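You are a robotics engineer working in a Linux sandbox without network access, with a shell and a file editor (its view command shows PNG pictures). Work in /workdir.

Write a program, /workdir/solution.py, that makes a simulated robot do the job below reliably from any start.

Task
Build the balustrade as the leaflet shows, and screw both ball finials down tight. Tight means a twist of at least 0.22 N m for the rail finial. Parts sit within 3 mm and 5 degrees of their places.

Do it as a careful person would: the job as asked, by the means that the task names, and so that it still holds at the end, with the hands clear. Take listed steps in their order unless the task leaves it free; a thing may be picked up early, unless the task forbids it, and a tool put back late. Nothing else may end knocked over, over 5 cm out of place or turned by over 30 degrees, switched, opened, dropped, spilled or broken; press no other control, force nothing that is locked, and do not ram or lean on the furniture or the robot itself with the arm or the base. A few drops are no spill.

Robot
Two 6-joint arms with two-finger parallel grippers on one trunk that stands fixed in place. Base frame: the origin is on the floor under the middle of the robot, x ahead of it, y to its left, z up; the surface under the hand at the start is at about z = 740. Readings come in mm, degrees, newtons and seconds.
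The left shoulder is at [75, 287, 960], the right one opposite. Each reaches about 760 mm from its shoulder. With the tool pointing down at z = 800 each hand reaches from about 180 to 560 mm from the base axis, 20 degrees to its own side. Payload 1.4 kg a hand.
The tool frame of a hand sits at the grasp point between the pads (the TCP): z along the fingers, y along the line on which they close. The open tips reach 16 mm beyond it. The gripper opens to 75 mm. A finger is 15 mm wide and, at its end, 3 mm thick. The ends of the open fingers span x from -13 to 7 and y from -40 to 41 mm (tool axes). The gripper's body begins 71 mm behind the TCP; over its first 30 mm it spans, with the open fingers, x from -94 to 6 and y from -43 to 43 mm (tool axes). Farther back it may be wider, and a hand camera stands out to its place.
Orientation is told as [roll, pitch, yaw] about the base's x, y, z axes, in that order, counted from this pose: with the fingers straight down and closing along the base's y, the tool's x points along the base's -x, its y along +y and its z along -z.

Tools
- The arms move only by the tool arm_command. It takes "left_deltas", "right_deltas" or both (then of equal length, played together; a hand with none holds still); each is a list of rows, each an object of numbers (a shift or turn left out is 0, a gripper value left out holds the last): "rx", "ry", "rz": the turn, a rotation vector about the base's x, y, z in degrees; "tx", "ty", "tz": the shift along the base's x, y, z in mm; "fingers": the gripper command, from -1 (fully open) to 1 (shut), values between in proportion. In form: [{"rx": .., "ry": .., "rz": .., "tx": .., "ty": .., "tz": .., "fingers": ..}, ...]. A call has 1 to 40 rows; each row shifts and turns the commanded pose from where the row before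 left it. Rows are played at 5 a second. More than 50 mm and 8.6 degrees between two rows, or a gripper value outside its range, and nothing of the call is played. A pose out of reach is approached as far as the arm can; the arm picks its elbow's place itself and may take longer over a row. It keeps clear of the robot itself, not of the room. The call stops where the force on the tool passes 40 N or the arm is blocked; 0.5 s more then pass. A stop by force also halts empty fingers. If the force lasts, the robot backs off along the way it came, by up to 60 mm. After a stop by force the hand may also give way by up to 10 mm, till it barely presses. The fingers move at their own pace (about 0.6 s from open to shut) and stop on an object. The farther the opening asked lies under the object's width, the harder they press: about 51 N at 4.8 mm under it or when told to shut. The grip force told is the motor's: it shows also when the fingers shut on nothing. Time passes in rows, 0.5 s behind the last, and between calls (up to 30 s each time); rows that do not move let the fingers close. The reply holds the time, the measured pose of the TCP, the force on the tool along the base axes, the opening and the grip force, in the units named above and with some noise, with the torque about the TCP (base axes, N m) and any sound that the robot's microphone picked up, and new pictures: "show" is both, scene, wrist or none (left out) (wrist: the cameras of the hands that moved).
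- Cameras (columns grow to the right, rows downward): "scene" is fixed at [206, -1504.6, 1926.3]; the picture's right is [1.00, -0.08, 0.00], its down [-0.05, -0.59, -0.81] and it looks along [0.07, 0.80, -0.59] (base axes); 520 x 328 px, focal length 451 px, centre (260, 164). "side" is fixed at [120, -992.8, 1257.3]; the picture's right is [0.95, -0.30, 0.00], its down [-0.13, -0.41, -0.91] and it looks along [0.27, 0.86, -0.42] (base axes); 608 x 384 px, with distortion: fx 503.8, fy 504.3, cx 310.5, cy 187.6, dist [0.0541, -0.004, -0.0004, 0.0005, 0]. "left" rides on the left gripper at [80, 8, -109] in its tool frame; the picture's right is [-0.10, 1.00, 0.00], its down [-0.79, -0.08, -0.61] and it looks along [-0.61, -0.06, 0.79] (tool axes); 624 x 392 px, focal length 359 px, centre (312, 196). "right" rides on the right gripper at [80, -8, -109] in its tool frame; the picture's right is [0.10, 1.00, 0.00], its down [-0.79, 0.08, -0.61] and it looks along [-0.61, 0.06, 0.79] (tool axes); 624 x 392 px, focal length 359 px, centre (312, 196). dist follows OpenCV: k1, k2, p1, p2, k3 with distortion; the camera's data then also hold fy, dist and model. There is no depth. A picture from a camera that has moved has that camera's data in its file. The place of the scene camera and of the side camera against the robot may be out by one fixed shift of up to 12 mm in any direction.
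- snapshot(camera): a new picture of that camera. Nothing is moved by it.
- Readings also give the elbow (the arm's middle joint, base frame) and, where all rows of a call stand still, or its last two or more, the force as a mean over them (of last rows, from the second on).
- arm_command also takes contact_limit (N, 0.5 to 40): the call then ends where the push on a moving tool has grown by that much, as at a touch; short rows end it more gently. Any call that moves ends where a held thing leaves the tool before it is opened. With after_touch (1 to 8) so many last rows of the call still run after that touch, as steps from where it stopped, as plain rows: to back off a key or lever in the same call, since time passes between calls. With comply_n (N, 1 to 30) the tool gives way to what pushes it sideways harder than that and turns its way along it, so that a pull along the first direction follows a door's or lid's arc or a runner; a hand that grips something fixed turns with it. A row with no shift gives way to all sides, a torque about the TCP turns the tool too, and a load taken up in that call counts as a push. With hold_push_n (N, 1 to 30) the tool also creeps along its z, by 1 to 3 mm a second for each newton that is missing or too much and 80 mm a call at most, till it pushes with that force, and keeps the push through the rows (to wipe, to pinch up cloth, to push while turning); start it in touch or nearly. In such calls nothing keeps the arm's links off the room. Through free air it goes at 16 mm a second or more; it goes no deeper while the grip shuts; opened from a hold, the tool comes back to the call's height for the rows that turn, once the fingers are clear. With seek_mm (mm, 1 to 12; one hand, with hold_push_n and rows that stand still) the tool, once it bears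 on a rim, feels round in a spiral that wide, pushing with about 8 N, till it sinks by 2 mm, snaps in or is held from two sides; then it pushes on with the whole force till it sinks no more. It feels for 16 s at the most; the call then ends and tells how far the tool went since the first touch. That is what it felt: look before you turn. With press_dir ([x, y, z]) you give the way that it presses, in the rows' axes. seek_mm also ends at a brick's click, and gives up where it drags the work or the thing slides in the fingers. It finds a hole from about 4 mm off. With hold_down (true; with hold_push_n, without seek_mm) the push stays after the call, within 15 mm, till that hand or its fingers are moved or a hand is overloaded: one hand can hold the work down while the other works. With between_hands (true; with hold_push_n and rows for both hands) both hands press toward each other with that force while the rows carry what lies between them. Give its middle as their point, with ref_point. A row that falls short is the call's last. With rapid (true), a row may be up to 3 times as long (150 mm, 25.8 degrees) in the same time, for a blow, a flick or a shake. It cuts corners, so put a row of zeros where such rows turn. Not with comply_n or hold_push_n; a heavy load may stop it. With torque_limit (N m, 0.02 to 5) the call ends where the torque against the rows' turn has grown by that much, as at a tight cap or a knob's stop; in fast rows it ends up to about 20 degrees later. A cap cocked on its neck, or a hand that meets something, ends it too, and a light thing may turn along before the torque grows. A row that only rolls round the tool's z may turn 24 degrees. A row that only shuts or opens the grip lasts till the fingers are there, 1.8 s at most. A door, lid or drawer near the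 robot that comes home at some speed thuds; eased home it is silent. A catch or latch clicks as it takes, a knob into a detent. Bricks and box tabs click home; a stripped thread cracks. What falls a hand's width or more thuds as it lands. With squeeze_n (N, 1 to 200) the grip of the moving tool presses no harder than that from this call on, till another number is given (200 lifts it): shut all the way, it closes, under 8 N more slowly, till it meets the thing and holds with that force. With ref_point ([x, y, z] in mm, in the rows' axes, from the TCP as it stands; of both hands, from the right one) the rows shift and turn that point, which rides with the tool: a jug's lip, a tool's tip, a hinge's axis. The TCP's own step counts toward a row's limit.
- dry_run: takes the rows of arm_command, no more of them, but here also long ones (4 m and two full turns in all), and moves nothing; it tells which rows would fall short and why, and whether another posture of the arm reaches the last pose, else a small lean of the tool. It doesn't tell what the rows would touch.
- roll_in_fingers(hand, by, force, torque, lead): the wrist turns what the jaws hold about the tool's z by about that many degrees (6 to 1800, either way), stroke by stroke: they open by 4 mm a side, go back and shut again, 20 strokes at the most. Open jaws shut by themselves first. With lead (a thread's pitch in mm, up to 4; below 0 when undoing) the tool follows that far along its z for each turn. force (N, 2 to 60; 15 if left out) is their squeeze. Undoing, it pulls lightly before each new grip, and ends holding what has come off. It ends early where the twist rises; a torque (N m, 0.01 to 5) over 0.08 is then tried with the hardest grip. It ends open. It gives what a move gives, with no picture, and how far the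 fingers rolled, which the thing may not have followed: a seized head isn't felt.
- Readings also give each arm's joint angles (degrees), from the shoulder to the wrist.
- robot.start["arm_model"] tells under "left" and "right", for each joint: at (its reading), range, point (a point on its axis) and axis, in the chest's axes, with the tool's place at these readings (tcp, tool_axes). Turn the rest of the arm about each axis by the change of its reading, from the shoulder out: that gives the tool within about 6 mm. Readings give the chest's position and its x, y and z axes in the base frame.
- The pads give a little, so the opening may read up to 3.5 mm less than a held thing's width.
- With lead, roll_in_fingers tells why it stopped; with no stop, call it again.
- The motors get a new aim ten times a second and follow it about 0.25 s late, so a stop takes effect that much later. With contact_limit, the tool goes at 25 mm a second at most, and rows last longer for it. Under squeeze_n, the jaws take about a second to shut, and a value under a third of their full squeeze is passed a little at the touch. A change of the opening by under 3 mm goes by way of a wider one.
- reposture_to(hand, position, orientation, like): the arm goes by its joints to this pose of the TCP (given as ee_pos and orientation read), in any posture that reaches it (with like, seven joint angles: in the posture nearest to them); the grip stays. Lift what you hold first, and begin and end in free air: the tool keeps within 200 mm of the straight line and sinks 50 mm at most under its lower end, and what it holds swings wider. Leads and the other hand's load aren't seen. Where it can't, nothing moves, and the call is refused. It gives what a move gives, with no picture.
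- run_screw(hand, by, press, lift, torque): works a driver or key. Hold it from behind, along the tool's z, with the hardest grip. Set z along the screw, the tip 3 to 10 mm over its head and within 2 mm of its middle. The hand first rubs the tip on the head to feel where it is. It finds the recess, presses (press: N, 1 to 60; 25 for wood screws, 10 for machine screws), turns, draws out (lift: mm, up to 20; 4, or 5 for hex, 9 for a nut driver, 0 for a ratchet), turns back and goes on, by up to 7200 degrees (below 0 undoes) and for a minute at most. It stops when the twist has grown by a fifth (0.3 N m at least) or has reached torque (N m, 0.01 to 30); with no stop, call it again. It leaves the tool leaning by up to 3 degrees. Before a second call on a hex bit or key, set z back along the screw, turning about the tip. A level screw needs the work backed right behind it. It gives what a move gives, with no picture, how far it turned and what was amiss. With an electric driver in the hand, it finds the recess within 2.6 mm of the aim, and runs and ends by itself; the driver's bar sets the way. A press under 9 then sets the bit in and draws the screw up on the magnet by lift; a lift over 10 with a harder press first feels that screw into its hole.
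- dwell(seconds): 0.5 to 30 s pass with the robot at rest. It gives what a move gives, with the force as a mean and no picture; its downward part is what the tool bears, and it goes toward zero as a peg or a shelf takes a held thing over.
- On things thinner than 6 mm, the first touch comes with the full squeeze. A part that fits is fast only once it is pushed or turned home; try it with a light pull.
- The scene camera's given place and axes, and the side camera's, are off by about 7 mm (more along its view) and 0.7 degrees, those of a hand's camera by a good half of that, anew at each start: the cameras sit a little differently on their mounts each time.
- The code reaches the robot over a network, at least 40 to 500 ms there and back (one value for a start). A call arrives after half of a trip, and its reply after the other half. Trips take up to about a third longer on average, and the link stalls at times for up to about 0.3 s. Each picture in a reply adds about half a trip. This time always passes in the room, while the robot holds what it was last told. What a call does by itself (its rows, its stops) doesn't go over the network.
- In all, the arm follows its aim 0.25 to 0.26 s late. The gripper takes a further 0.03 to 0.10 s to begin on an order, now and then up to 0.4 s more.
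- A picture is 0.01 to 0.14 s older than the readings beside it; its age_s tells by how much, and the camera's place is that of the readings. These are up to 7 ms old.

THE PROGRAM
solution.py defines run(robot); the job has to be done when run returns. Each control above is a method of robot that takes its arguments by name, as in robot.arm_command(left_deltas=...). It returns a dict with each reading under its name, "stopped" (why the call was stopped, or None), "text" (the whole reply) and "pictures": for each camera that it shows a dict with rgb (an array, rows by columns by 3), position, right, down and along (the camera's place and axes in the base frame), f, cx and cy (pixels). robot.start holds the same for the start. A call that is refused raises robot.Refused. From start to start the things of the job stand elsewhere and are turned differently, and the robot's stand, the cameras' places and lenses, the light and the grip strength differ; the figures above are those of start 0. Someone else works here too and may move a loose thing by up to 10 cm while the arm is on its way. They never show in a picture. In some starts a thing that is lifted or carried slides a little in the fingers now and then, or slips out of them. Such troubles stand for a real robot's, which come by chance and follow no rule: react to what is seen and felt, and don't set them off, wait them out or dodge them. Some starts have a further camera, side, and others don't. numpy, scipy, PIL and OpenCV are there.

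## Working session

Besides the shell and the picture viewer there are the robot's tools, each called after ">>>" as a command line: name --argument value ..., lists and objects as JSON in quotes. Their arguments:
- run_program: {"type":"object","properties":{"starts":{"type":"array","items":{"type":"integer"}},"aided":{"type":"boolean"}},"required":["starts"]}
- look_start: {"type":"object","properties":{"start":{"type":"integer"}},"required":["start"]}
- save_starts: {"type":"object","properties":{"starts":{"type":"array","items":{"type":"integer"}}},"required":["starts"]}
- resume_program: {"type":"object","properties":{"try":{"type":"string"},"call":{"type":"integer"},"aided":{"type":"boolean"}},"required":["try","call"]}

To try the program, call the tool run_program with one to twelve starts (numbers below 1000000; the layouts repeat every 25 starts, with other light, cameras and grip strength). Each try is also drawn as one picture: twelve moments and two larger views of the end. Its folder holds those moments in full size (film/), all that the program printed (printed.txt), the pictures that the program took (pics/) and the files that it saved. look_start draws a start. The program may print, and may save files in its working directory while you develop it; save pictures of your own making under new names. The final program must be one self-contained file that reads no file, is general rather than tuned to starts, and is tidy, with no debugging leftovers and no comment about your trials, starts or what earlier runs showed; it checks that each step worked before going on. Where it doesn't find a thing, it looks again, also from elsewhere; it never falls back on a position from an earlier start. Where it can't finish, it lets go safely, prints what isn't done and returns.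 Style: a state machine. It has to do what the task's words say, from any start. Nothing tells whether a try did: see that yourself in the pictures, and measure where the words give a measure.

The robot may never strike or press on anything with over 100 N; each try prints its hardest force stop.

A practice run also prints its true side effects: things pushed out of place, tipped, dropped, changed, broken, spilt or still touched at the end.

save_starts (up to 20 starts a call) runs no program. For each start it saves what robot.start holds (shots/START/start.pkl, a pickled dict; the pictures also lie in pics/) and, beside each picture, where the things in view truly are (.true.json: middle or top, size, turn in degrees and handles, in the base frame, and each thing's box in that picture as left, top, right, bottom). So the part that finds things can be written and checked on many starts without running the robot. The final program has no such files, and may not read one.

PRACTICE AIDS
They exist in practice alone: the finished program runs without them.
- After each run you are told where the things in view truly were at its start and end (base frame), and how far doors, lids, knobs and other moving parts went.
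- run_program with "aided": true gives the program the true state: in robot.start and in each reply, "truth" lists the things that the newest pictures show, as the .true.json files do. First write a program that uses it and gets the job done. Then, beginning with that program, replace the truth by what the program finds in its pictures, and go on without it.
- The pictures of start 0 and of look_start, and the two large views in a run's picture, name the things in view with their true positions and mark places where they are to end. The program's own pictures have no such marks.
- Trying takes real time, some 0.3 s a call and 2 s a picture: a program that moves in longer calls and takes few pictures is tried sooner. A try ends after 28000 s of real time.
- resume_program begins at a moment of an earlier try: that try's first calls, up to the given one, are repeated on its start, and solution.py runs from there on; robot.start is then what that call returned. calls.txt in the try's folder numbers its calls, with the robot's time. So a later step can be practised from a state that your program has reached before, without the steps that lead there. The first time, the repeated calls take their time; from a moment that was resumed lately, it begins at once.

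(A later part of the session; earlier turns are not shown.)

```bash
cd /workdir; ls -la src; wc -l src/*; cat lib.py rp.py
```

```text
total 80
drwxr-xr-x  2 agent agent  4096 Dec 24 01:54 .
drwxr-xr-x 11 agent agent  4096 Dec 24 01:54 ..
-rw-r--r--  1 agent agent  3822 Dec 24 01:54 10_geometry.py
-rw-r--r--  1 agent agent  8524 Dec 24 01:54 20_kinematics.py
-rw-r--r--  1 agent agent 11547 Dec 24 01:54 30_arm.py
-rw-r--r--  1 agent agent  4158 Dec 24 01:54 40_parts.py
-rw-r--r--  1 agent agent  8819 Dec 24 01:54 50_eye.py
-rw-r--r--  1 agent agent 14308 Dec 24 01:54 60_chart.py
-rw-r--r--  1 agent agent  5044 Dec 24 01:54 62_floor.py
  118 src/10_geometry.py
  143 src/20_kinematics.py
  221 src/30_arm.py
  112 src/40_parts.py
  172 src/50_eye.py
  261 src/60_chart.py
   94 src/62_floor.py
 1121 total
"""the solution's sources, with float weights from FINDER and GAUGE"""
import os;os.environ['OPENBLAS_NUM_THREADS']='1'
import glob,pickle,sys,time,json,nn
for _f in sorted(glob.glob('/workdir/src/[1-8]*.py')): exec(compile(open(_f).read(),_f,'exec'))
np.set_printoptions(precision=2,suppress=True,linewidth=170)
def unpack_weights(name): return getattr(nn,name.title()).split(np.load(os.environ.get(name.upper(),f'/workdir/net/{name}.npy')))
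"""rp.py lab/X.an ... : replays a survey through the eye and the chart"""
from lib import *
from scene import KIND
class Dummy(Arm):
    def __init__(s,name): s.name,s.build,s.held=name,Build(SIDES[name]),None
def truth_marks(T):
    out=[]
    for t in T:
        k=t['kind'];c=t['centre']
        out+=[('tip',c+82*UP)] if k=='rod' else [('eye',c+t['axes']@[x,0,9]) for x in(-125,125)] if k=='rail' else [('base',np.r_[c[:2],heading(t['axes'][:,0])])] if k=='base' else [(k,c)]
    return out
def report(chart,T):
    TM=truth_marks(T);used=set();E=[];extra=[]
    for m in chart.of('base',*SPANS):
        v=chart.value(m);c=[(norm((v-p)[:2 if k=='base' else 3]),i) for i,(k,p) in enumerate(TM) if k==m.kind and i not in used]
        if c and min(c)[0]<15:
            i=min(c)[1];used.add(i);e=v-TM[i][1]
            if m.kind=='base': e[2]=(e[2]+90)%180-90
            E.append(e)
        elif m.credit>.9: extra.append((m.kind,v.round().astype(int).tolist(),round(float(m.credit),1)))
    E=np.array(E);print('  mean',E.mean(0),'sd',E.std(0),'missing',[(k,p.round().tolist()) for i,(k,p) in enumerate(TM) if i not in used],'extra',extra)
if __name__=='__main__':
  eye=Eye()
  for f in sys.argv[1:]:
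    d=pickle.load(open(f,'rb'));TH=pickle.load(open(f[:-2]+'fix','rb'))['things'];n=int(f.split('start')[1][:-3]);arms=[Dummy(h) for h in SIDES];chart=Chart(arms);V=d['V'];t0=time.time();print(n,end='')
    I=[i for h in SIDES for i in [i for i,v in enumerate(V) if v['h']==h][:10]];I.sort();views={};S={}
    def take(i):
        v=V[i]
        if i not in views:
            views[i]=w=View(arms[v['h']=='right'],cv2.imread(v['file'])[...,::-1].copy(),359.4,v['j'],v['way']);S[i]=eye.read(w,w.camera()[1][2],chart.expected(w))
        chart.absorb(views[i],S[i])
    for i in I: take(i)
    chart.start_over();fl=Floor()
    for i in I: take(i);fl.absorb(views[i],i)
    report(chart,TH[I[-1]]);t1=time.time();Fu=pickle.load(open(f'lab/furn{n}.pkl','rb'))[0]
    for k,names in(('board',('left','right')),('rest',('rest',)),('holder',('holder',)),('leaflet',('leaflet',))):
        P=fl.fit(k)
        if len(P)<len(names): print('  MISSING',k,end='')
        for p in P:
            ref=[Fu[a]+(about(2,Fu[a][2])@[7,0,0] if k=='leaflet' else 0) for a in names];e=min((p-r for r in ref),key=lambda e:norm(e[:2]));e[2]=(e[2]+90)%180-90 if k!='leaflet' else (e[2]+180)%360-180;print(' ',k,e.round().astype(int),end='')
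    print('  t %.1f %.1f'%(t1-t0,time.time()-t1))
    if 'ALL' in os.environ:
        for i in range(len(V)):
            if i not in I: take(i)
        report(chart,TH[-1])
```

```bash
cd /workdir; cat src/10_geometry.py src/20_kinematics.py
```

```text
import base64
import lzma
from contextlib import suppress
from dataclasses import dataclass, field, replace

import cv2
import numpy as np
from scipy.optimize import linear_sum_assignment
from scipy.spatial import cKDTree
from scipy.spatial.transform import Rotation

cv2.setNumThreads(1)


class Trouble(Exception):
    """A step did not work; the state machine decides what to do next."""


# ---------------------------------------------------------------- geometry

EX, EY, UP = np.eye(3)
FLAT = EX + EY
TABLE_Z, BOARD_Z = 740.0, 755.0
TOOL_DOWN = np.diag([-1.0, 1.0, -1.0])


def norm(v):
    return np.linalg.norm(v, axis=-1)


def unit(v):
    return v / np.maximum(norm(v), 1e-9)[..., None]


def angle_between(a, b):
    return np.degrees(np.arccos(np.clip(np.sum(unit(a) * unit(b), -1), -1, 1)))


def heading(v):
    return np.degrees(np.arctan2(v[..., 1], v[..., 0]))


def turn(vector):
    return Rotation.from_rotvec(np.radians(vector)).as_matrix()


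def turn_vector(matrix):
    return np.degrees(Rotation.from_matrix(matrix).as_rotvec())


def about(axis, degrees):
    """Turns about coordinate axis 0, 1 or 2, for any array of angles."""
    c, s = np.cos(np.radians(degrees)), np.sin(np.radians(degrees))
    i, j = (axis + 1) % 3, (axis + 2) % 3
    matrix = np.zeros(np.shape(degrees) + (3, 3))
    matrix[..., axis, axis] = 1
    matrix[..., i, i] = matrix[..., j, j] = c
    matrix[..., j, i], matrix[..., i, j] = s, -s
    return matrix


def apply(matrix, v):
    return (matrix @ np.asarray(v, float)[..., None])[..., 0]


def inverse(matrix):
    return np.swapaxes(matrix, -1, -2)


def turn_onto(axis, start=UP):
    """The smallest turn that takes one direction to another."""
    across = np.cross(start, axis)
    return turn(angle_between(start, axis) * (unit(across) if norm(across) > 1e-6 else EX))


def riding(lever):
    """How a point at the end of a lever moves as the lever's root shifts (mm) and turns (degrees)."""
    return np.c_[np.eye(3), np.radians(np.cross(lever, np.eye(3)))]


def tool_axes(azimuth, lean):
    """Fingers down, leaning so that they point ahead along the azimuth."""
    return about(2, azimuth) @ about(1, -np.asarray(lean, float)) @ TOOL_DOWN


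@dataclass
class Solid:
    """A box whose upright edges are rounded; a cylinder where the radius fills it."""
    centre: np.ndarray
    half: tuple
    radius: float = 0.0
    axes: np.ndarray = field(default_factory=lambda: np.eye(3))

    def distance(self, points):
        d = np.abs((points - self.centre) @ self.axes) - self.half
        x, y, z = d[..., 0] + self.radius, d[..., 1] + self.radius, d[..., 2]
        side = np.hypot(np.maximum(x, 0), np.maximum(y, 0)) + np.minimum(np.maximum(x, y), 0) - self.radius
        return np.hypot(np.maximum(side, 0), np.maximum(z, 0)) + np.minimum(np.maximum(side, z), 0)


def cylinder(centre, radius, height, axis=UP):
    return Solid(np.asarray(centre, float), (radius, radius, height / 2), radius, turn_onto(axis))


def clearance(balls, solids, enough=40.0):
    """Least distance to the solids for each set of balls (x, y, z, radius); capped at `enough`."""
    x, y, z, radii = np.moveaxis(balls, -1, 0).reshape(4, -1).astype(np.float32)
    least, reach = np.full(len(radii), enough, np.float32), radii + np.float32(enough)
    for solid in solids:
        middle, half = solid.centre.tolist(), (np.abs(solid.axes) @ solid.half).tolist()
        near = np.flatnonzero(np.abs(z - middle[2]) < half[2] + reach)
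        for axis, values in ((1, y), (0, x)):
            near = near[np.abs(values[near] - middle[axis]) < half[axis] + reach[near]]
        if len(near):
            least[near] = np.minimum(least[near], solid.distance(np.c_[x[near], y[near], z[near]]) - radii[near])
    return least.reshape(balls.shape[:-1]).min(-1).astype(float)


# ---------------------------------------------------------------- the arms' build

SIDES = {"left": 1, "right": -1}
JOINT_AXES = (2, 1, 1, 1, 0, 2)
LINKS = np.array([[20, 0, 0], [0, 0, 264], [245, 0, 60], [0, 0, -74], [0, 0, 0], [-44, 0, -166.3]])
JOINT_LOW = np.array([-148.0, -88, -58, -178, -88, -118])
JOINT_HIGH = np.array([148.0, 118, 85, -2, 88, 118])
FRICTION = np.array([0.35, 0.8, 0.95, 0.9, 1.05, 1.03])    # degrees by which a moving joint trails its command
SAG = np.array([0, 0, 0.3, -0.1, 0.08, 0])
LASH = np.array([-0.15, -0.05, -0.03, -0.06, -0.16, -0.2])
STIFFNESS = np.array([1.4, 1.4, 1.4, 0.175, 0.175, 0.175])  # N m per degree
CAMERA_AXES = Rotation.from_matrix([[-0.0974, -0.787, -0.6093], [0.9953, -0.0772, -0.0595],
                                    [-0.0002, -0.6121, 0.7908]]).as_matrix()
CAMERA_PLACE = np.array([80.0, 7.9, -109.9])
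FULL_GAP = 75.0
TRUEST_POSE = np.array([0.0, 30, -7, -23, 0, 0])            # where the tool's place is read without error

# Balls (x, y, z, radius) that fill a hand, in tool axes; a finger's y counts from its inner face.
FINGER_BALLS = np.array(
    [[x, thick / 2, z, max(thick / 2, 2.5)]
     for z, back, thick, count in [(13.5, -2, 3, 2), (8, -7, 4, 3), (1, -13, 5, 3), (-7, -17, 6, 3), (-16, -22, 8, 3),
                                   (-28, -30, 13, 3), (-42, -46, 19, 3), (-58, -94, 24, 5)]
     for x in np.linspace(back + max(thick / 2, 2.5), 7.5 - max(thick / 2, 2.5), count)])
PALM_BALLS = np.array(
    [[x, y, -78, 12] for x in (-84, -64, -44, -24, -4) for y in (-33, -11, 11, 33)]
    + [[-44, 0, z, 31] for z in (-105, -135, -165)] + [[-78, 0, -98, 20]]
    + [[x, x / 11, -123, 8] for x in (-5, 10, 25, 40, 55)] + [[87, 8, -121, 21]], float)
ROBOT_BODY = [Solid(np.array([-20.0, 0, 862]), (175, 425, 38)), cylinder([-120, 0, 1300], 45, 800),
              cylinder([60, 300, 950], 55, 130), cylinder([60, -300, 950], 55, 130)]


class Build:
    """One arm's kinematics, with the errors of its joint readings, its camera's mount and its stand."""

    # joint offsets, camera shift and turn, stand shift and turn, joint flex per N m, offsets that pass with the posture
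    USUAL = np.r_[0, 0.05, 0.1, 0, 0, 0.5, np.zeros(10), -0.9, 0, 0, 0.04, 0.08, 0.37, 0.62, np.zeros(7)]
    SPREAD = np.r_[0.45, 0.35, 0.3, 2.7, 1.6, 2, 3, 2.2, 4, 0.3, 0.3, 0.3, 0.8, 0.8, 0.6, 0.15, 0.3, 1e-3,
                   1e-3, 0.01, 0.02, 0.08, 0.08, 1e-3, 0.09, 0.08, 0.08, 0.13, 0.13, 0.15]

    def __init__(self, side, errors=USUAL):
        self.side, self.errors, self.offsets = side, errors, errors[:6]
        mirror = np.diag([1.0, side, 1.0])
        self.camera_place = mirror @ CAMERA_PLACE + errors[6:9]
        self.camera_axes = mirror @ CAMERA_AXES @ np.diag([side, 1.0, 1.0]) @ turn(errors[9:12])
        self.root, self.root_axes = np.array([60.0, 300.0 * side, 960.0]), np.eye(3)
        ideal = self.chain(TRUEST_POSE)[0][6]
        self.root_axes = turn(errors[15:18])
        self.root = self.root + ideal - self.tool(TRUEST_POSE)[0] + errors[12:15]
        self.offsets = errors[:6] + errors[24:]

    def chain(self, angles):
        """Places and axes of the six joints and of the tool, for true joint angles."""
        place, axes = np.broadcast_to(self.root, angles.shape[:-1] + (3,)), self.root_axes
        places, frames = [place], []
        for j in range(6):
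            axes = axes @ about(JOINT_AXES[j], angles[..., j])
            place = place + axes @ LINKS[j]
            places.append(place)
            frames.append(axes)
        return places, frames + [axes @ TOOL_DOWN]

    def misreading(self, joints, way=0.0):
        """True minus read joint angles: a fixed offset, bending under the arm's weight, and backlash."""
        places, frames = self.chain(joints)
        weights = [((places[1] + places[2]) / 2, 1.47), ((places[2] + places[3]) / 2, 0.98),
                   ((places[3] + places[4]) / 2, 0.47), (places[4] - 20 * frames[4][..., 2], 0.4),
                   (places[6] + frames[6] @ [-44, 0, -100], 0.7)]
        torque = np.zeros(joints.shape)
        for j in range(1, 5):
            lever = sum(mass * (place - places[j]) for place, mass in weights[j - 1:])
            axis = frames[j][..., JOINT_AXES[j]]
            torque[..., j] = 9.81e-3 * (lever[..., 0] * axis[..., 1] - lever[..., 1] * axis[..., 0])
        return self.offsets + self.errors[18:24] * torque + LASH * way

    def tool(self, joints, way=0.0):
        places, frames = self.chain(joints + self.misreading(joints, way))
        return places[6], frames[6]

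    def camera(self, joints, way=0.0):
        place, axes = self.tool(joints, way)
        return place + axes @ self.camera_place, axes @ self.camera_axes

    def slopes(self, joints):
        """How the tool and the camera shift (mm) and turn (degrees) with each of the errors."""
        builds = [self] + [Build(self.side, self.errors + nudge) for nudge in 1e-3 * np.eye(len(self.errors))]
        place, axes = map(np.array, zip(*[build.tool(joints) for build in builds]))
        eye = place + apply(axes, [build.camera_place for build in builds])
        eye_axes = axes @ [build.camera_axes for build in builds]
        return [1e3 * np.c_[p[1:] - p[0], turn_vector(a[1:] @ a[0].T)].T for p, a in ((place, axes), (eye, eye_axes))]

    def solve(self, place, axes):
        """The joint readings that put the tool at a pose; NaN where it is out of reach."""
        wrist = (place - 44 * axes[..., 0] - 166.3 * axes[..., 2] - self.root) @ self.root_axes
        yaw = heading(wrist)
        m = about(2, -yaw) @ self.root_axes.T @ axes @ TOOL_DOWN
        pitch = np.arctan2(m[..., 0, 2], m[..., 2, 2])
        out = np.hypot(wrist[..., 0], wrist[..., 1]) - 20 + 74 * np.sin(pitch)
        up = wrist[..., 2] + 74 * np.cos(pitch)
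        span, upper, fore = np.hypot(out, up), 264.0, np.hypot(245, 60)
        with np.errstate(invalid="ignore"):
            shoulder = np.arctan2(out, up) - np.arccos((upper ** 2 + span ** 2 - fore ** 2) / (2 * upper * span))
            elbow = np.arccos((span ** 2 - upper ** 2 - fore ** 2) / (2 * upper * fore)) - np.arctan2(245, 60)
        angles = np.degrees(np.stack([np.radians(yaw), shoulder, elbow, pitch - shoulder - elbow,
                                      np.arcsin(np.clip(-m[..., 1, 2], -1, 1)),
                                      np.arctan2(m[..., 1, 0], m[..., 1, 1])], -1))
        return angles - self.misreading(angles)

    def jacobian(self, joints):
        """Tool motion (m and rad) per radian of each joint."""
        places, frames = self.chain(joints)
        axes = np.array([frames[j][:, JOINT_AXES[j]] for j in range(6)])
        return np.vstack([np.cross(axes, places[6] - np.array(places[:6])).T / 1000, axes.T])

    def balls(self, joints, gap, load=()):
        """Balls that fill the hand, its load and the arm, for each row of joints; the fingers come first."""
        places, frames = self.chain(joints + self.misreading(joints))
        finger = FINGER_BALLS + [0, gap / 2, 0, 0]
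        hand = np.vstack([finger, finger * [1, -1, 1, 1], PALM_BALLS * [1, self.side, 1, 1], np.reshape(load, (-1, 4))])
        arm = [(places[4] + 55 * frames[3][..., 0], 38), (places[4] + 30 * frames[3][..., 2], 36), (places[3], 40)]
        arm += [(places[3] + share * (places[2] - places[3]), 38) for share in (0.2, 0.4, 0.6, 0.8, 1.0)]
        centres = np.concatenate([places[6][:, None] + hand[:, :3] @ inverse(frames[6]),
                                  np.stack([centre for centre, _ in arm], 1)], 1)
        radii = np.r_[hand[:, 3], [radius for _, radius in arm]]
        return np.concatenate([centres, np.broadcast_to(radii[:, None], centres.shape[:2] + (1,))], -1)


def joint_room(joints):
    """Degrees to the nearest end of a joint's range; negative out of reach."""
    return np.nan_to_num(np.minimum(joints - JOINT_LOW, JOINT_HIGH - joints).min(-1), nan=-99.0)


IDEAL = {name: Build(side, 0 * Build.USUAL) for name, side in SIDES.items()}


def read_joints(reply, name):
    """Joint readings in this program's convention, sharpened by the finer reading of the tool's place."""
    q, side = reply[name + "_joint angles"], SIDES[name]
    joints = np.array([-side * q[0], q[1], q[3] - 90, q[4] - 90, side * (q[5] - 90), side * q[6]])
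    jacobian = IDEAL[name].jacobian(joints)[:3] * np.radians(1000)
    miss = reply[name + "_ee_pos"] - IDEAL[name].tool(joints)[0]
    return joints + jacobian.T @ np.linalg.solve(jacobian @ jacobian.T + 9 * np.eye(3), miss)
```

```bash
cd /workdir; cat src/30_arm.py src/40_parts.py
```

```text
# ---------------------------------------------------------------- moving an arm

RANDOM = np.random.default_rng(0)
OPEN, SHUT = -1.0, 1.0


def fingers_for(gap):
    return float(np.clip(1 - 2 * gap / FULL_GAP, OPEN, SHUT))


@dataclass(eq=False)
class View:
    """A hand camera's picture, with the joint readings it was taken at."""
    arm: "Arm"
    rgb: np.ndarray
    focal: float
    joints: np.ndarray
    way: np.ndarray
    surfaces: np.ndarray = None
    slopes: dict = None

    def camera(self):
        return self.arm.build.camera(self.joints, self.way)

    def lens(self, shrink=1):
        rows, columns = np.array(self.rgb.shape[:2]) / shrink
        return np.array([[self.focal / shrink, 0, (columns - 1) / 2], [0, self.focal / shrink, (rows - 1) / 2], [0, 0, 1]])

    def shows(self, ray, margin):
        """Whether a direction in the camera's axes lies in the picture, by this many pixels."""
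        return (np.abs(ray[:2]) * self.focal < (self.lens()[:2, 2] - margin) * ray[2]).all()

    def surfaces_at(self, points):
        """The share of each kind of surface where these points appear."""
        place, axes = self.camera()
        seen = (points - place) @ axes @ self.lens(4).T
        rows, columns = np.clip(np.round(seen[:, 1::-1] / seen[:, 2:]), 0, np.array(self.surfaces.shape[:2]) - 1).astype(int).T
        return self.surfaces[rows, columns]


class Arm:
    """Plans in joint space, and leads the soft joints by as much as their friction holds them back."""

    def __init__(self, robot, name):
        self.robot, self.name, self.build = robot, name, Build(SIDES[name])
        self.other = None
        self.held = None        # the part in the fingers, in tool axes
        self.weight = 0.0       # N that the arm bears of it
        self.way, self.trim = np.zeros(6), np.zeros(6)
        self.note(robot.start)
        self.command, self.goal = self.joints.copy(), self.joints.copy()

    def note(self, reply):
        self.joints, self.gap = read_joints(reply, self.name), reply[self.name + "_finger_gap"]
        return reply

    def load(self):
        return self.held.balls() if self.held else ()

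    def leaning(self):
        """The side of its backlash on which each joint rests."""
        return np.clip((self.command - self.joints) / 0.5, -1, 1)

    def pose(self):
        return self.build.tool(self.joints, self.leaning())

    def aimed_pose(self):
        return self.build.tool(self.goal)

    def picture(self):
        shot = self.play([self.command], show="wrist")["pictures"][self.name]
        return View(self, shot["rgb"], shot["f"], self.joints, self.leaning())

    def anchor(self):
        """Commands the pose the arm is in, after a call that left the commanded pose unknown."""
        place, axes = IDEAL[self.name].tool(self.joints)
        self.command, self.goal, self.trim = self.joints.copy(), self.joints.copy(), np.zeros(6)
        with suppress(self.robot.Refused):
            self.note(self.robot.reposture_to(
                hand=self.name, position=place.tolist(),
                orientation=Rotation.from_matrix(axes @ TOOL_DOWN).as_euler("xyz", degrees=True).tolist()))

    def play(self, commands, fingers=None, rest=0, **options):
        """Sends joint commands as rows of tool motion."""
        path = np.vstack([self.command, commands])
        places, axes = IDEAL[self.name].tool(path)
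        counts = 1 + np.maximum(norm(np.diff(places, axis=0)) / 46, norm(turn_vector(axes[1:] @ inverse(axes[:-1]))) / 8)
        path = np.vstack([path[0]] + [np.linspace(a, b, int(n) + 1)[1:] for a, b, n in zip(path, path[1:], counts)])
        path = np.vstack([path] + [path[-1]] * rest)
        places, axes = IDEAL[self.name].tool(path)
        steps = np.c_[np.diff(places, axis=0), turn_vector(axes[1:] @ inverse(axes[:-1]))]
        rows = [dict(zip(("tx", "ty", "tz", "rx", "ry", "rz"), step)) for step in steps.tolist()]
        if fingers is not None:
            rows[0]["fingers"] = float(fingers)
        for first in range(0, len(rows), 40):
            reply = self.note(self.robot.arm_command(**{self.name + "_deltas": rows[first:first + 40]}, **options))
            self.command = path[min(first + 40, len(rows))]
            if reply["stopped"] or "out of reach" in reply["text"]:
                self.anchor()
                raise Trouble(f"the {self.name} arm was held up: {reply['stopped'] or 'out of reach'}")
        return reply

    def follow(self, goals, push=0.0, **options):
        """Takes the joints through these readings; `push` is a force (N) for the tool to press with."""
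        if joint_room(goals).min() < -2:
            raise Trouble(f"the {self.name} arm cannot go that way")
        force, commands = push + self.weight * UP, []
        for goal in goals:
            self.way = np.where(np.abs(goal - self.goal) > 0.03, np.sign(goal - self.goal), self.way)
            self.goal = goal
            extra = self.build.jacobian(goal)[:3].T @ force / STIFFNESS if force.any() else 0
            commands.append(goal + FRICTION * self.way - SAG + self.trim + extra)
        return self.play(np.clip(commands, JOINT_LOW - [0, 0, 6, 0, 0, 0], JOINT_HIGH), **options)

    def slide(self, place, axes=None, step=12.0, **options):
        """A straight move of the tool, `step` mm a row."""
        start, start_axes = self.aimed_pose()
        twist = np.zeros(3) if axes is None else turn_vector(axes @ start_axes.T)
        shares = np.linspace(0, 1, 2 + int(max(norm(place - start) / step, norm(twist) / 4)))[1:, None]
        return self.follow(self.build.solve(start + shares * (place - start), turn(shares * twist) @ start_axes), **options)

    def settle(self, place, axes, back, tolerance=0.8, tries=5):
        """Comes in from `back` again and again, with the command trimmed each time, until the tool rests on the spot."""
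        goal = self.build.solve(place, axes)
        run_up = goal - self.build.solve(place + back, axes)
        way = np.where(run_up < 0, -1.0, 1.0)
        swing = way * np.maximum(0.8 - np.abs(run_up), 0)
        path = (goal - np.outer([1, 1, 1, 0.75, 0.5, 0.25, 0.1, 0], run_up)
                - np.outer([0, 1, 1, 0.5, 0, 0, 0, 0], swing))
        along = unit(back)
        for attempt in range(tries):
            self.follow(path, rest=1)
            miss = self.pose()[0] - place
            if norm(miss - miss @ along * along) < tolerance and abs(miss @ along) < 2 * tolerance:
                break
            if attempt + 1 < tries:
                self.trim = np.clip(self.trim + (0.9 if attempt == 0 else 0.6) * self.shortfall(), -5, 5)
        return miss

    def shortfall(self):
        return self.goal - self.joints - LASH * self.leaning()

    def grip(self, fingers, **options):
        self.play([self.command], fingers=fingers, **options)
        return self.gap

    def open_to(self, gap):
        return self.grip(fingers_for(gap))

    def relax(self):
        """Takes the pose that the arm is in as its goal, so that it presses on nothing."""
        self.way, self.trim = np.zeros(6), np.zeros(6)
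        self.goal = self.joints.copy()
        self.follow(self.goal[None])

    def body(self):
        return self.build.balls(self.joints[None], self.gap, self.load())[0]

    def room(self, joints, solids, gap=None):
        """Clearance of the arm from the solids, the robot's body and the other arm, for each row of joints."""
        balls = self.build.balls(joints, self.gap if gap is None else gap, self.load())
        return np.minimum(clearance(balls, solids + ROBOT_BODY), self.room_from_other(balls))

    def room_from_other(self, balls):
        least, theirs = np.full(len(balls), 100.0), self.other.body()
        near = np.flatnonzero((norm(balls[:, -8:, None, :3] - theirs[-8:, :3]).min((1, 2)) < 520))
        for size in np.unique(np.ceil(theirs[:, 3] / 14)) if len(near) else ():
            group = theirs[np.ceil(theirs[:, 3] / 14) == size]
            apart = cKDTree(group[:, :3]).query(balls[near, :, :3], distance_upper_bound=150)[0]
            least[near] = np.minimum(least[near], (apart - balls[near, :, 3]).min(1) - group[:, 3].max() - 5)
        return least

    def travel(self, goal, solids, margin=25.0, gap=None, **options):
        """Moves through free air to a goal in joint space, along the shortest clear curve of many tried."""
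        if joint_room(goal) < 0:
            raise Trouble(f"the {self.name} arm does not reach there")
        start, count = self.goal, 900
        options["fingers"] = None if gap is None else fingers_for(gap)
        s = np.linspace(0, 1, 41)[:, None]
        weights = np.c_[(1 - s) ** 3, 3 * s * (1 - s) ** 2, 3 * s * s * (1 - s), s ** 3]
        bend = (RANDOM.normal(size=(count, 1, 6)) + 0.7 * RANDOM.normal(size=(count, 2, 6))) * [14, 18, 18, 22, 18, 24]
        bend = (bend + [0, -14, -16, 10, 0, 0]) * np.linspace(0, 1.8, count)[:, None, None]
        shares = RANDOM.uniform([-0.1, 0.5], [0.5, 1.1], (count, 2))[..., None]
        shares[0, :, 0] = 1 / 3, 2 / 3
        inner = np.clip(start + shares * (goal - start) + bend, JOINT_LOW + 2, JOINT_HIGH - 2)
        curves = weights @ np.concatenate([np.tile(start, (count, 1, 1)), inner, np.tile(goal, (count, 1, 1))], 1)
        ends = self.room(np.array([start, goal]), solids, gap) - 1
        for batch in np.split(curves, [1, 10] + list(range(40, count, 60))):
            places = self.build.chain(batch)[0][6]
            gone = np.c_[np.zeros(len(batch)), np.cumsum(norm(np.diff(places, axis=1)), axis=1)]
            needed = np.minimum(margin, np.minimum(ends[0] + 0.25 * gone, ends[1] + 0.25 * (gone[:, -1:] - gone)))
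            clear = (self.room(batch.reshape(-1, 6), solids, gap).reshape(gone.shape) >= needed).all(1)
            if clear.any():
                return self.run_along(batch[np.argmin(np.where(clear, gone[:, -1], np.inf))], **options)
        raise Trouble(f"the {self.name} arm finds no clear way")

    def run_along(self, curve, speed=1.0, **options):
        places, axes = self.build.tool(curve)
        rows = np.max([norm(np.diff(places, axis=0)) / 36, norm(turn_vector(axes[1:] @ inverse(axes[:-1]))) / 6.5,
                       np.abs(np.diff(curve, axis=0)).max(1) / 7], axis=0) / speed
        rows *= 1 + np.maximum(-38 - curve[1:, 2], 0) / 14     # a stretched elbow magnifies the force reading
        rows = np.r_[0, np.cumsum(rows + 1e-6)]
        t = np.linspace(0, 1, int(1.2 * rows[-1]) + 3)[1:]
        eased = (0.6 * t + 0.4 * t * t * (3 - 2 * t)) * rows[-1]
        self.trim = np.zeros(6)
        return self.follow(np.column_stack([np.interp(eased, rows, joint) for joint in curve.T]), **options)

    def viewpoints(self, target, distances, spots, solids, margin=25.0):
        """Clear poses from which the camera has the target at one of these spots (tangents off its axis)."""
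        radial = heading(target - self.build.root)
        azimuth, lean, distance, spot = (grid.ravel() for grid in np.meshgrid(
            radial + np.arange(-100, 101, 12.5), np.arange(-20, 71, 10), distances, np.arange(len(spots))))
        axes = tool_axes(azimuth, lean)
        sight = apply(axes @ self.build.camera_axes, unit(np.c_[spots, np.ones(len(spots))])[spot])
        eye = target - sight * distance[:, None]
        joints = self.build.solve(eye - axes @ self.build.camera_place, axes)
        keep = np.flatnonzero(joint_room(joints) > 5)
        keep = keep[self.room(joints[keep], solids) > margin]
        return joints[keep], eye[keep]


# ---------------------------------------------------------------- the parts and their seats

@dataclass(frozen=True)
class Shape:
    count: int
    radius: float       # half the width at which it is gripped
    height: float
    holds: tuple        # heights over its middle at which the fingers may take it
    reversible: bool    # fits either way up


SHAPES = {
    "cover": Shape(2, 25.0, 18, (-0.5,), False),
    "rod": Shape(3, 6.0, 164, (-30, -15, 0, 20, 45), True),
    "sleeve": Shape(2, 11.5, 46, (0, 12), True),
    "cup": Shape(1, 19.0, 30, (-5, -2), False),
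    "urn": Shape(1, 23.0, 62, (4.5,), False),
    "bead": Shape(2, 19.5, 33, (0,), True),
    "rail": Shape(1, 18.0, 18, (1,), False),
    "collar": Shape(2, 17.5, 12, (2.5,), True),
    "finial": Shape(2, 17.7, 46, (5.3,), False),
}
ROUND_KINDS = ("cover", "sleeve", "cup", "bead", "urn", "collar", "finial")
POST_X, HOLE_X, RAIL_LENGTH = 125.0, 60.0, 304.0
BEAM_TOP, ROD_TOP, SHOULDER, STUD_TOP = 40.0, 176.0, 167.0, 209.0    # over the table
BASE_FEATURES = ([("hole", np.array([x, 0, BEAM_TOP])) for x in (-HOLE_X, 0, HOLE_X)]
                 + [(kind, np.array([x, 0, z])) for kind, z in (("shoulder", SHOULDER), ("stud", STUD_TOP))
                    for x in (-POST_X, POST_X)])


@dataclass(eq=False)
class Seat:
    """A part's place on the base: how far along it, and the heights of the part's middle and of the way in."""
    step: int
    kind: str
    x: float
    z: float
    mouth: float
    filled: bool = False


def leaflet_seats():
    posts, outer = (-POST_X, POST_X), (-HOLE_X, HOLE_X)
    return ([Seat(2, "cover", x, 49, STUD_TOP) for x in posts]
            + [Seat(3, "rod", x, ROD_TOP - 82, BEAM_TOP) for x in (0, *outer)]
            + [Seat(4, "cup", 0, 55, ROD_TOP)] + [Seat(4, "sleeve", x, 63, ROD_TOP) for x in outer]
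            + [Seat(5, "urn", 0, 101, ROD_TOP)] + [Seat(5, "bead", x, 102.5, ROD_TOP) for x in outer]
            + [Seat(6, "rail", 0, 176, STUD_TOP)]
            + [Seat(7, "collar", x, 191, STUD_TOP) for x in posts]
            + [Seat(8, "finial", x, 220, STUD_TOP) for x in posts])


@dataclass(eq=False)
class Part:
    """A part at a pose: z runs along its bore, and x along the rail."""
    kind: str
    centre: np.ndarray
    axes: np.ndarray
    marks: tuple = ()

    @property
    def shape(self):
        return SHAPES[self.kind]

    @property
    def tilt(self):
        return angle_between(self.axes[:, 2], UP)

    def solid(self):
        shape = self.shape
        if self.kind == "rail":
            return Solid(self.centre, (RAIL_LENGTH / 2, shape.radius, shape.height / 2), 0, self.axes)
        return Solid(self.centre, (shape.radius, shape.radius, shape.height / 2), shape.radius, self.axes)

    def balls(self):
        """Balls that roughly fill it."""
        shape = self.shape
        if self.kind == "rail":
            inside, radius = [[x, y, 0] for x in np.linspace(-143, 143, 14) for y in (-9, 9)], 11
        elif shape.height > 1.5 * shape.radius:
            radius, end = shape.radius, max(shape.height / 2 - shape.radius, 0)
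            inside = np.outer(np.linspace(-end, end, 2 + int(end / 7)), UP)
        else:
            radius = shape.height / 2
            inside = about(2, np.arange(0, 360, 45)) @ [shape.radius - radius, 0, 0]
        return np.c_[self.centre + inside @ self.axes.T, np.full(len(inside), radius)]


@dataclass
class Base:
    """The balustrade's base, standing at x, y and turned by yaw."""
    pose: np.ndarray

    @property
    def axes(self):
        return about(2, self.pose[2])

    def point(self, x, z):
        return np.r_[self.pose[:2], TABLE_Z] + self.axes @ [x, 0, z]

    def seated(self, seat):
        return Part(seat.kind, self.point(seat.x, seat.z), self.axes)

    def footing(self):
        return ([Solid(self.point(0, 24), (158, 27, 16), 0, self.axes)]
                + [Solid(self.point(x, 4), (32, 65, 4), 0, self.axes) for x in (-POST_X, POST_X)])

    def posts(self):
        return [cylinder(self.point(x, top / 2), radius, top)
                for x in (-POST_X, POST_X) for radius, top in ((12, SHOULDER), (4.5, STUD_TOP))]
```

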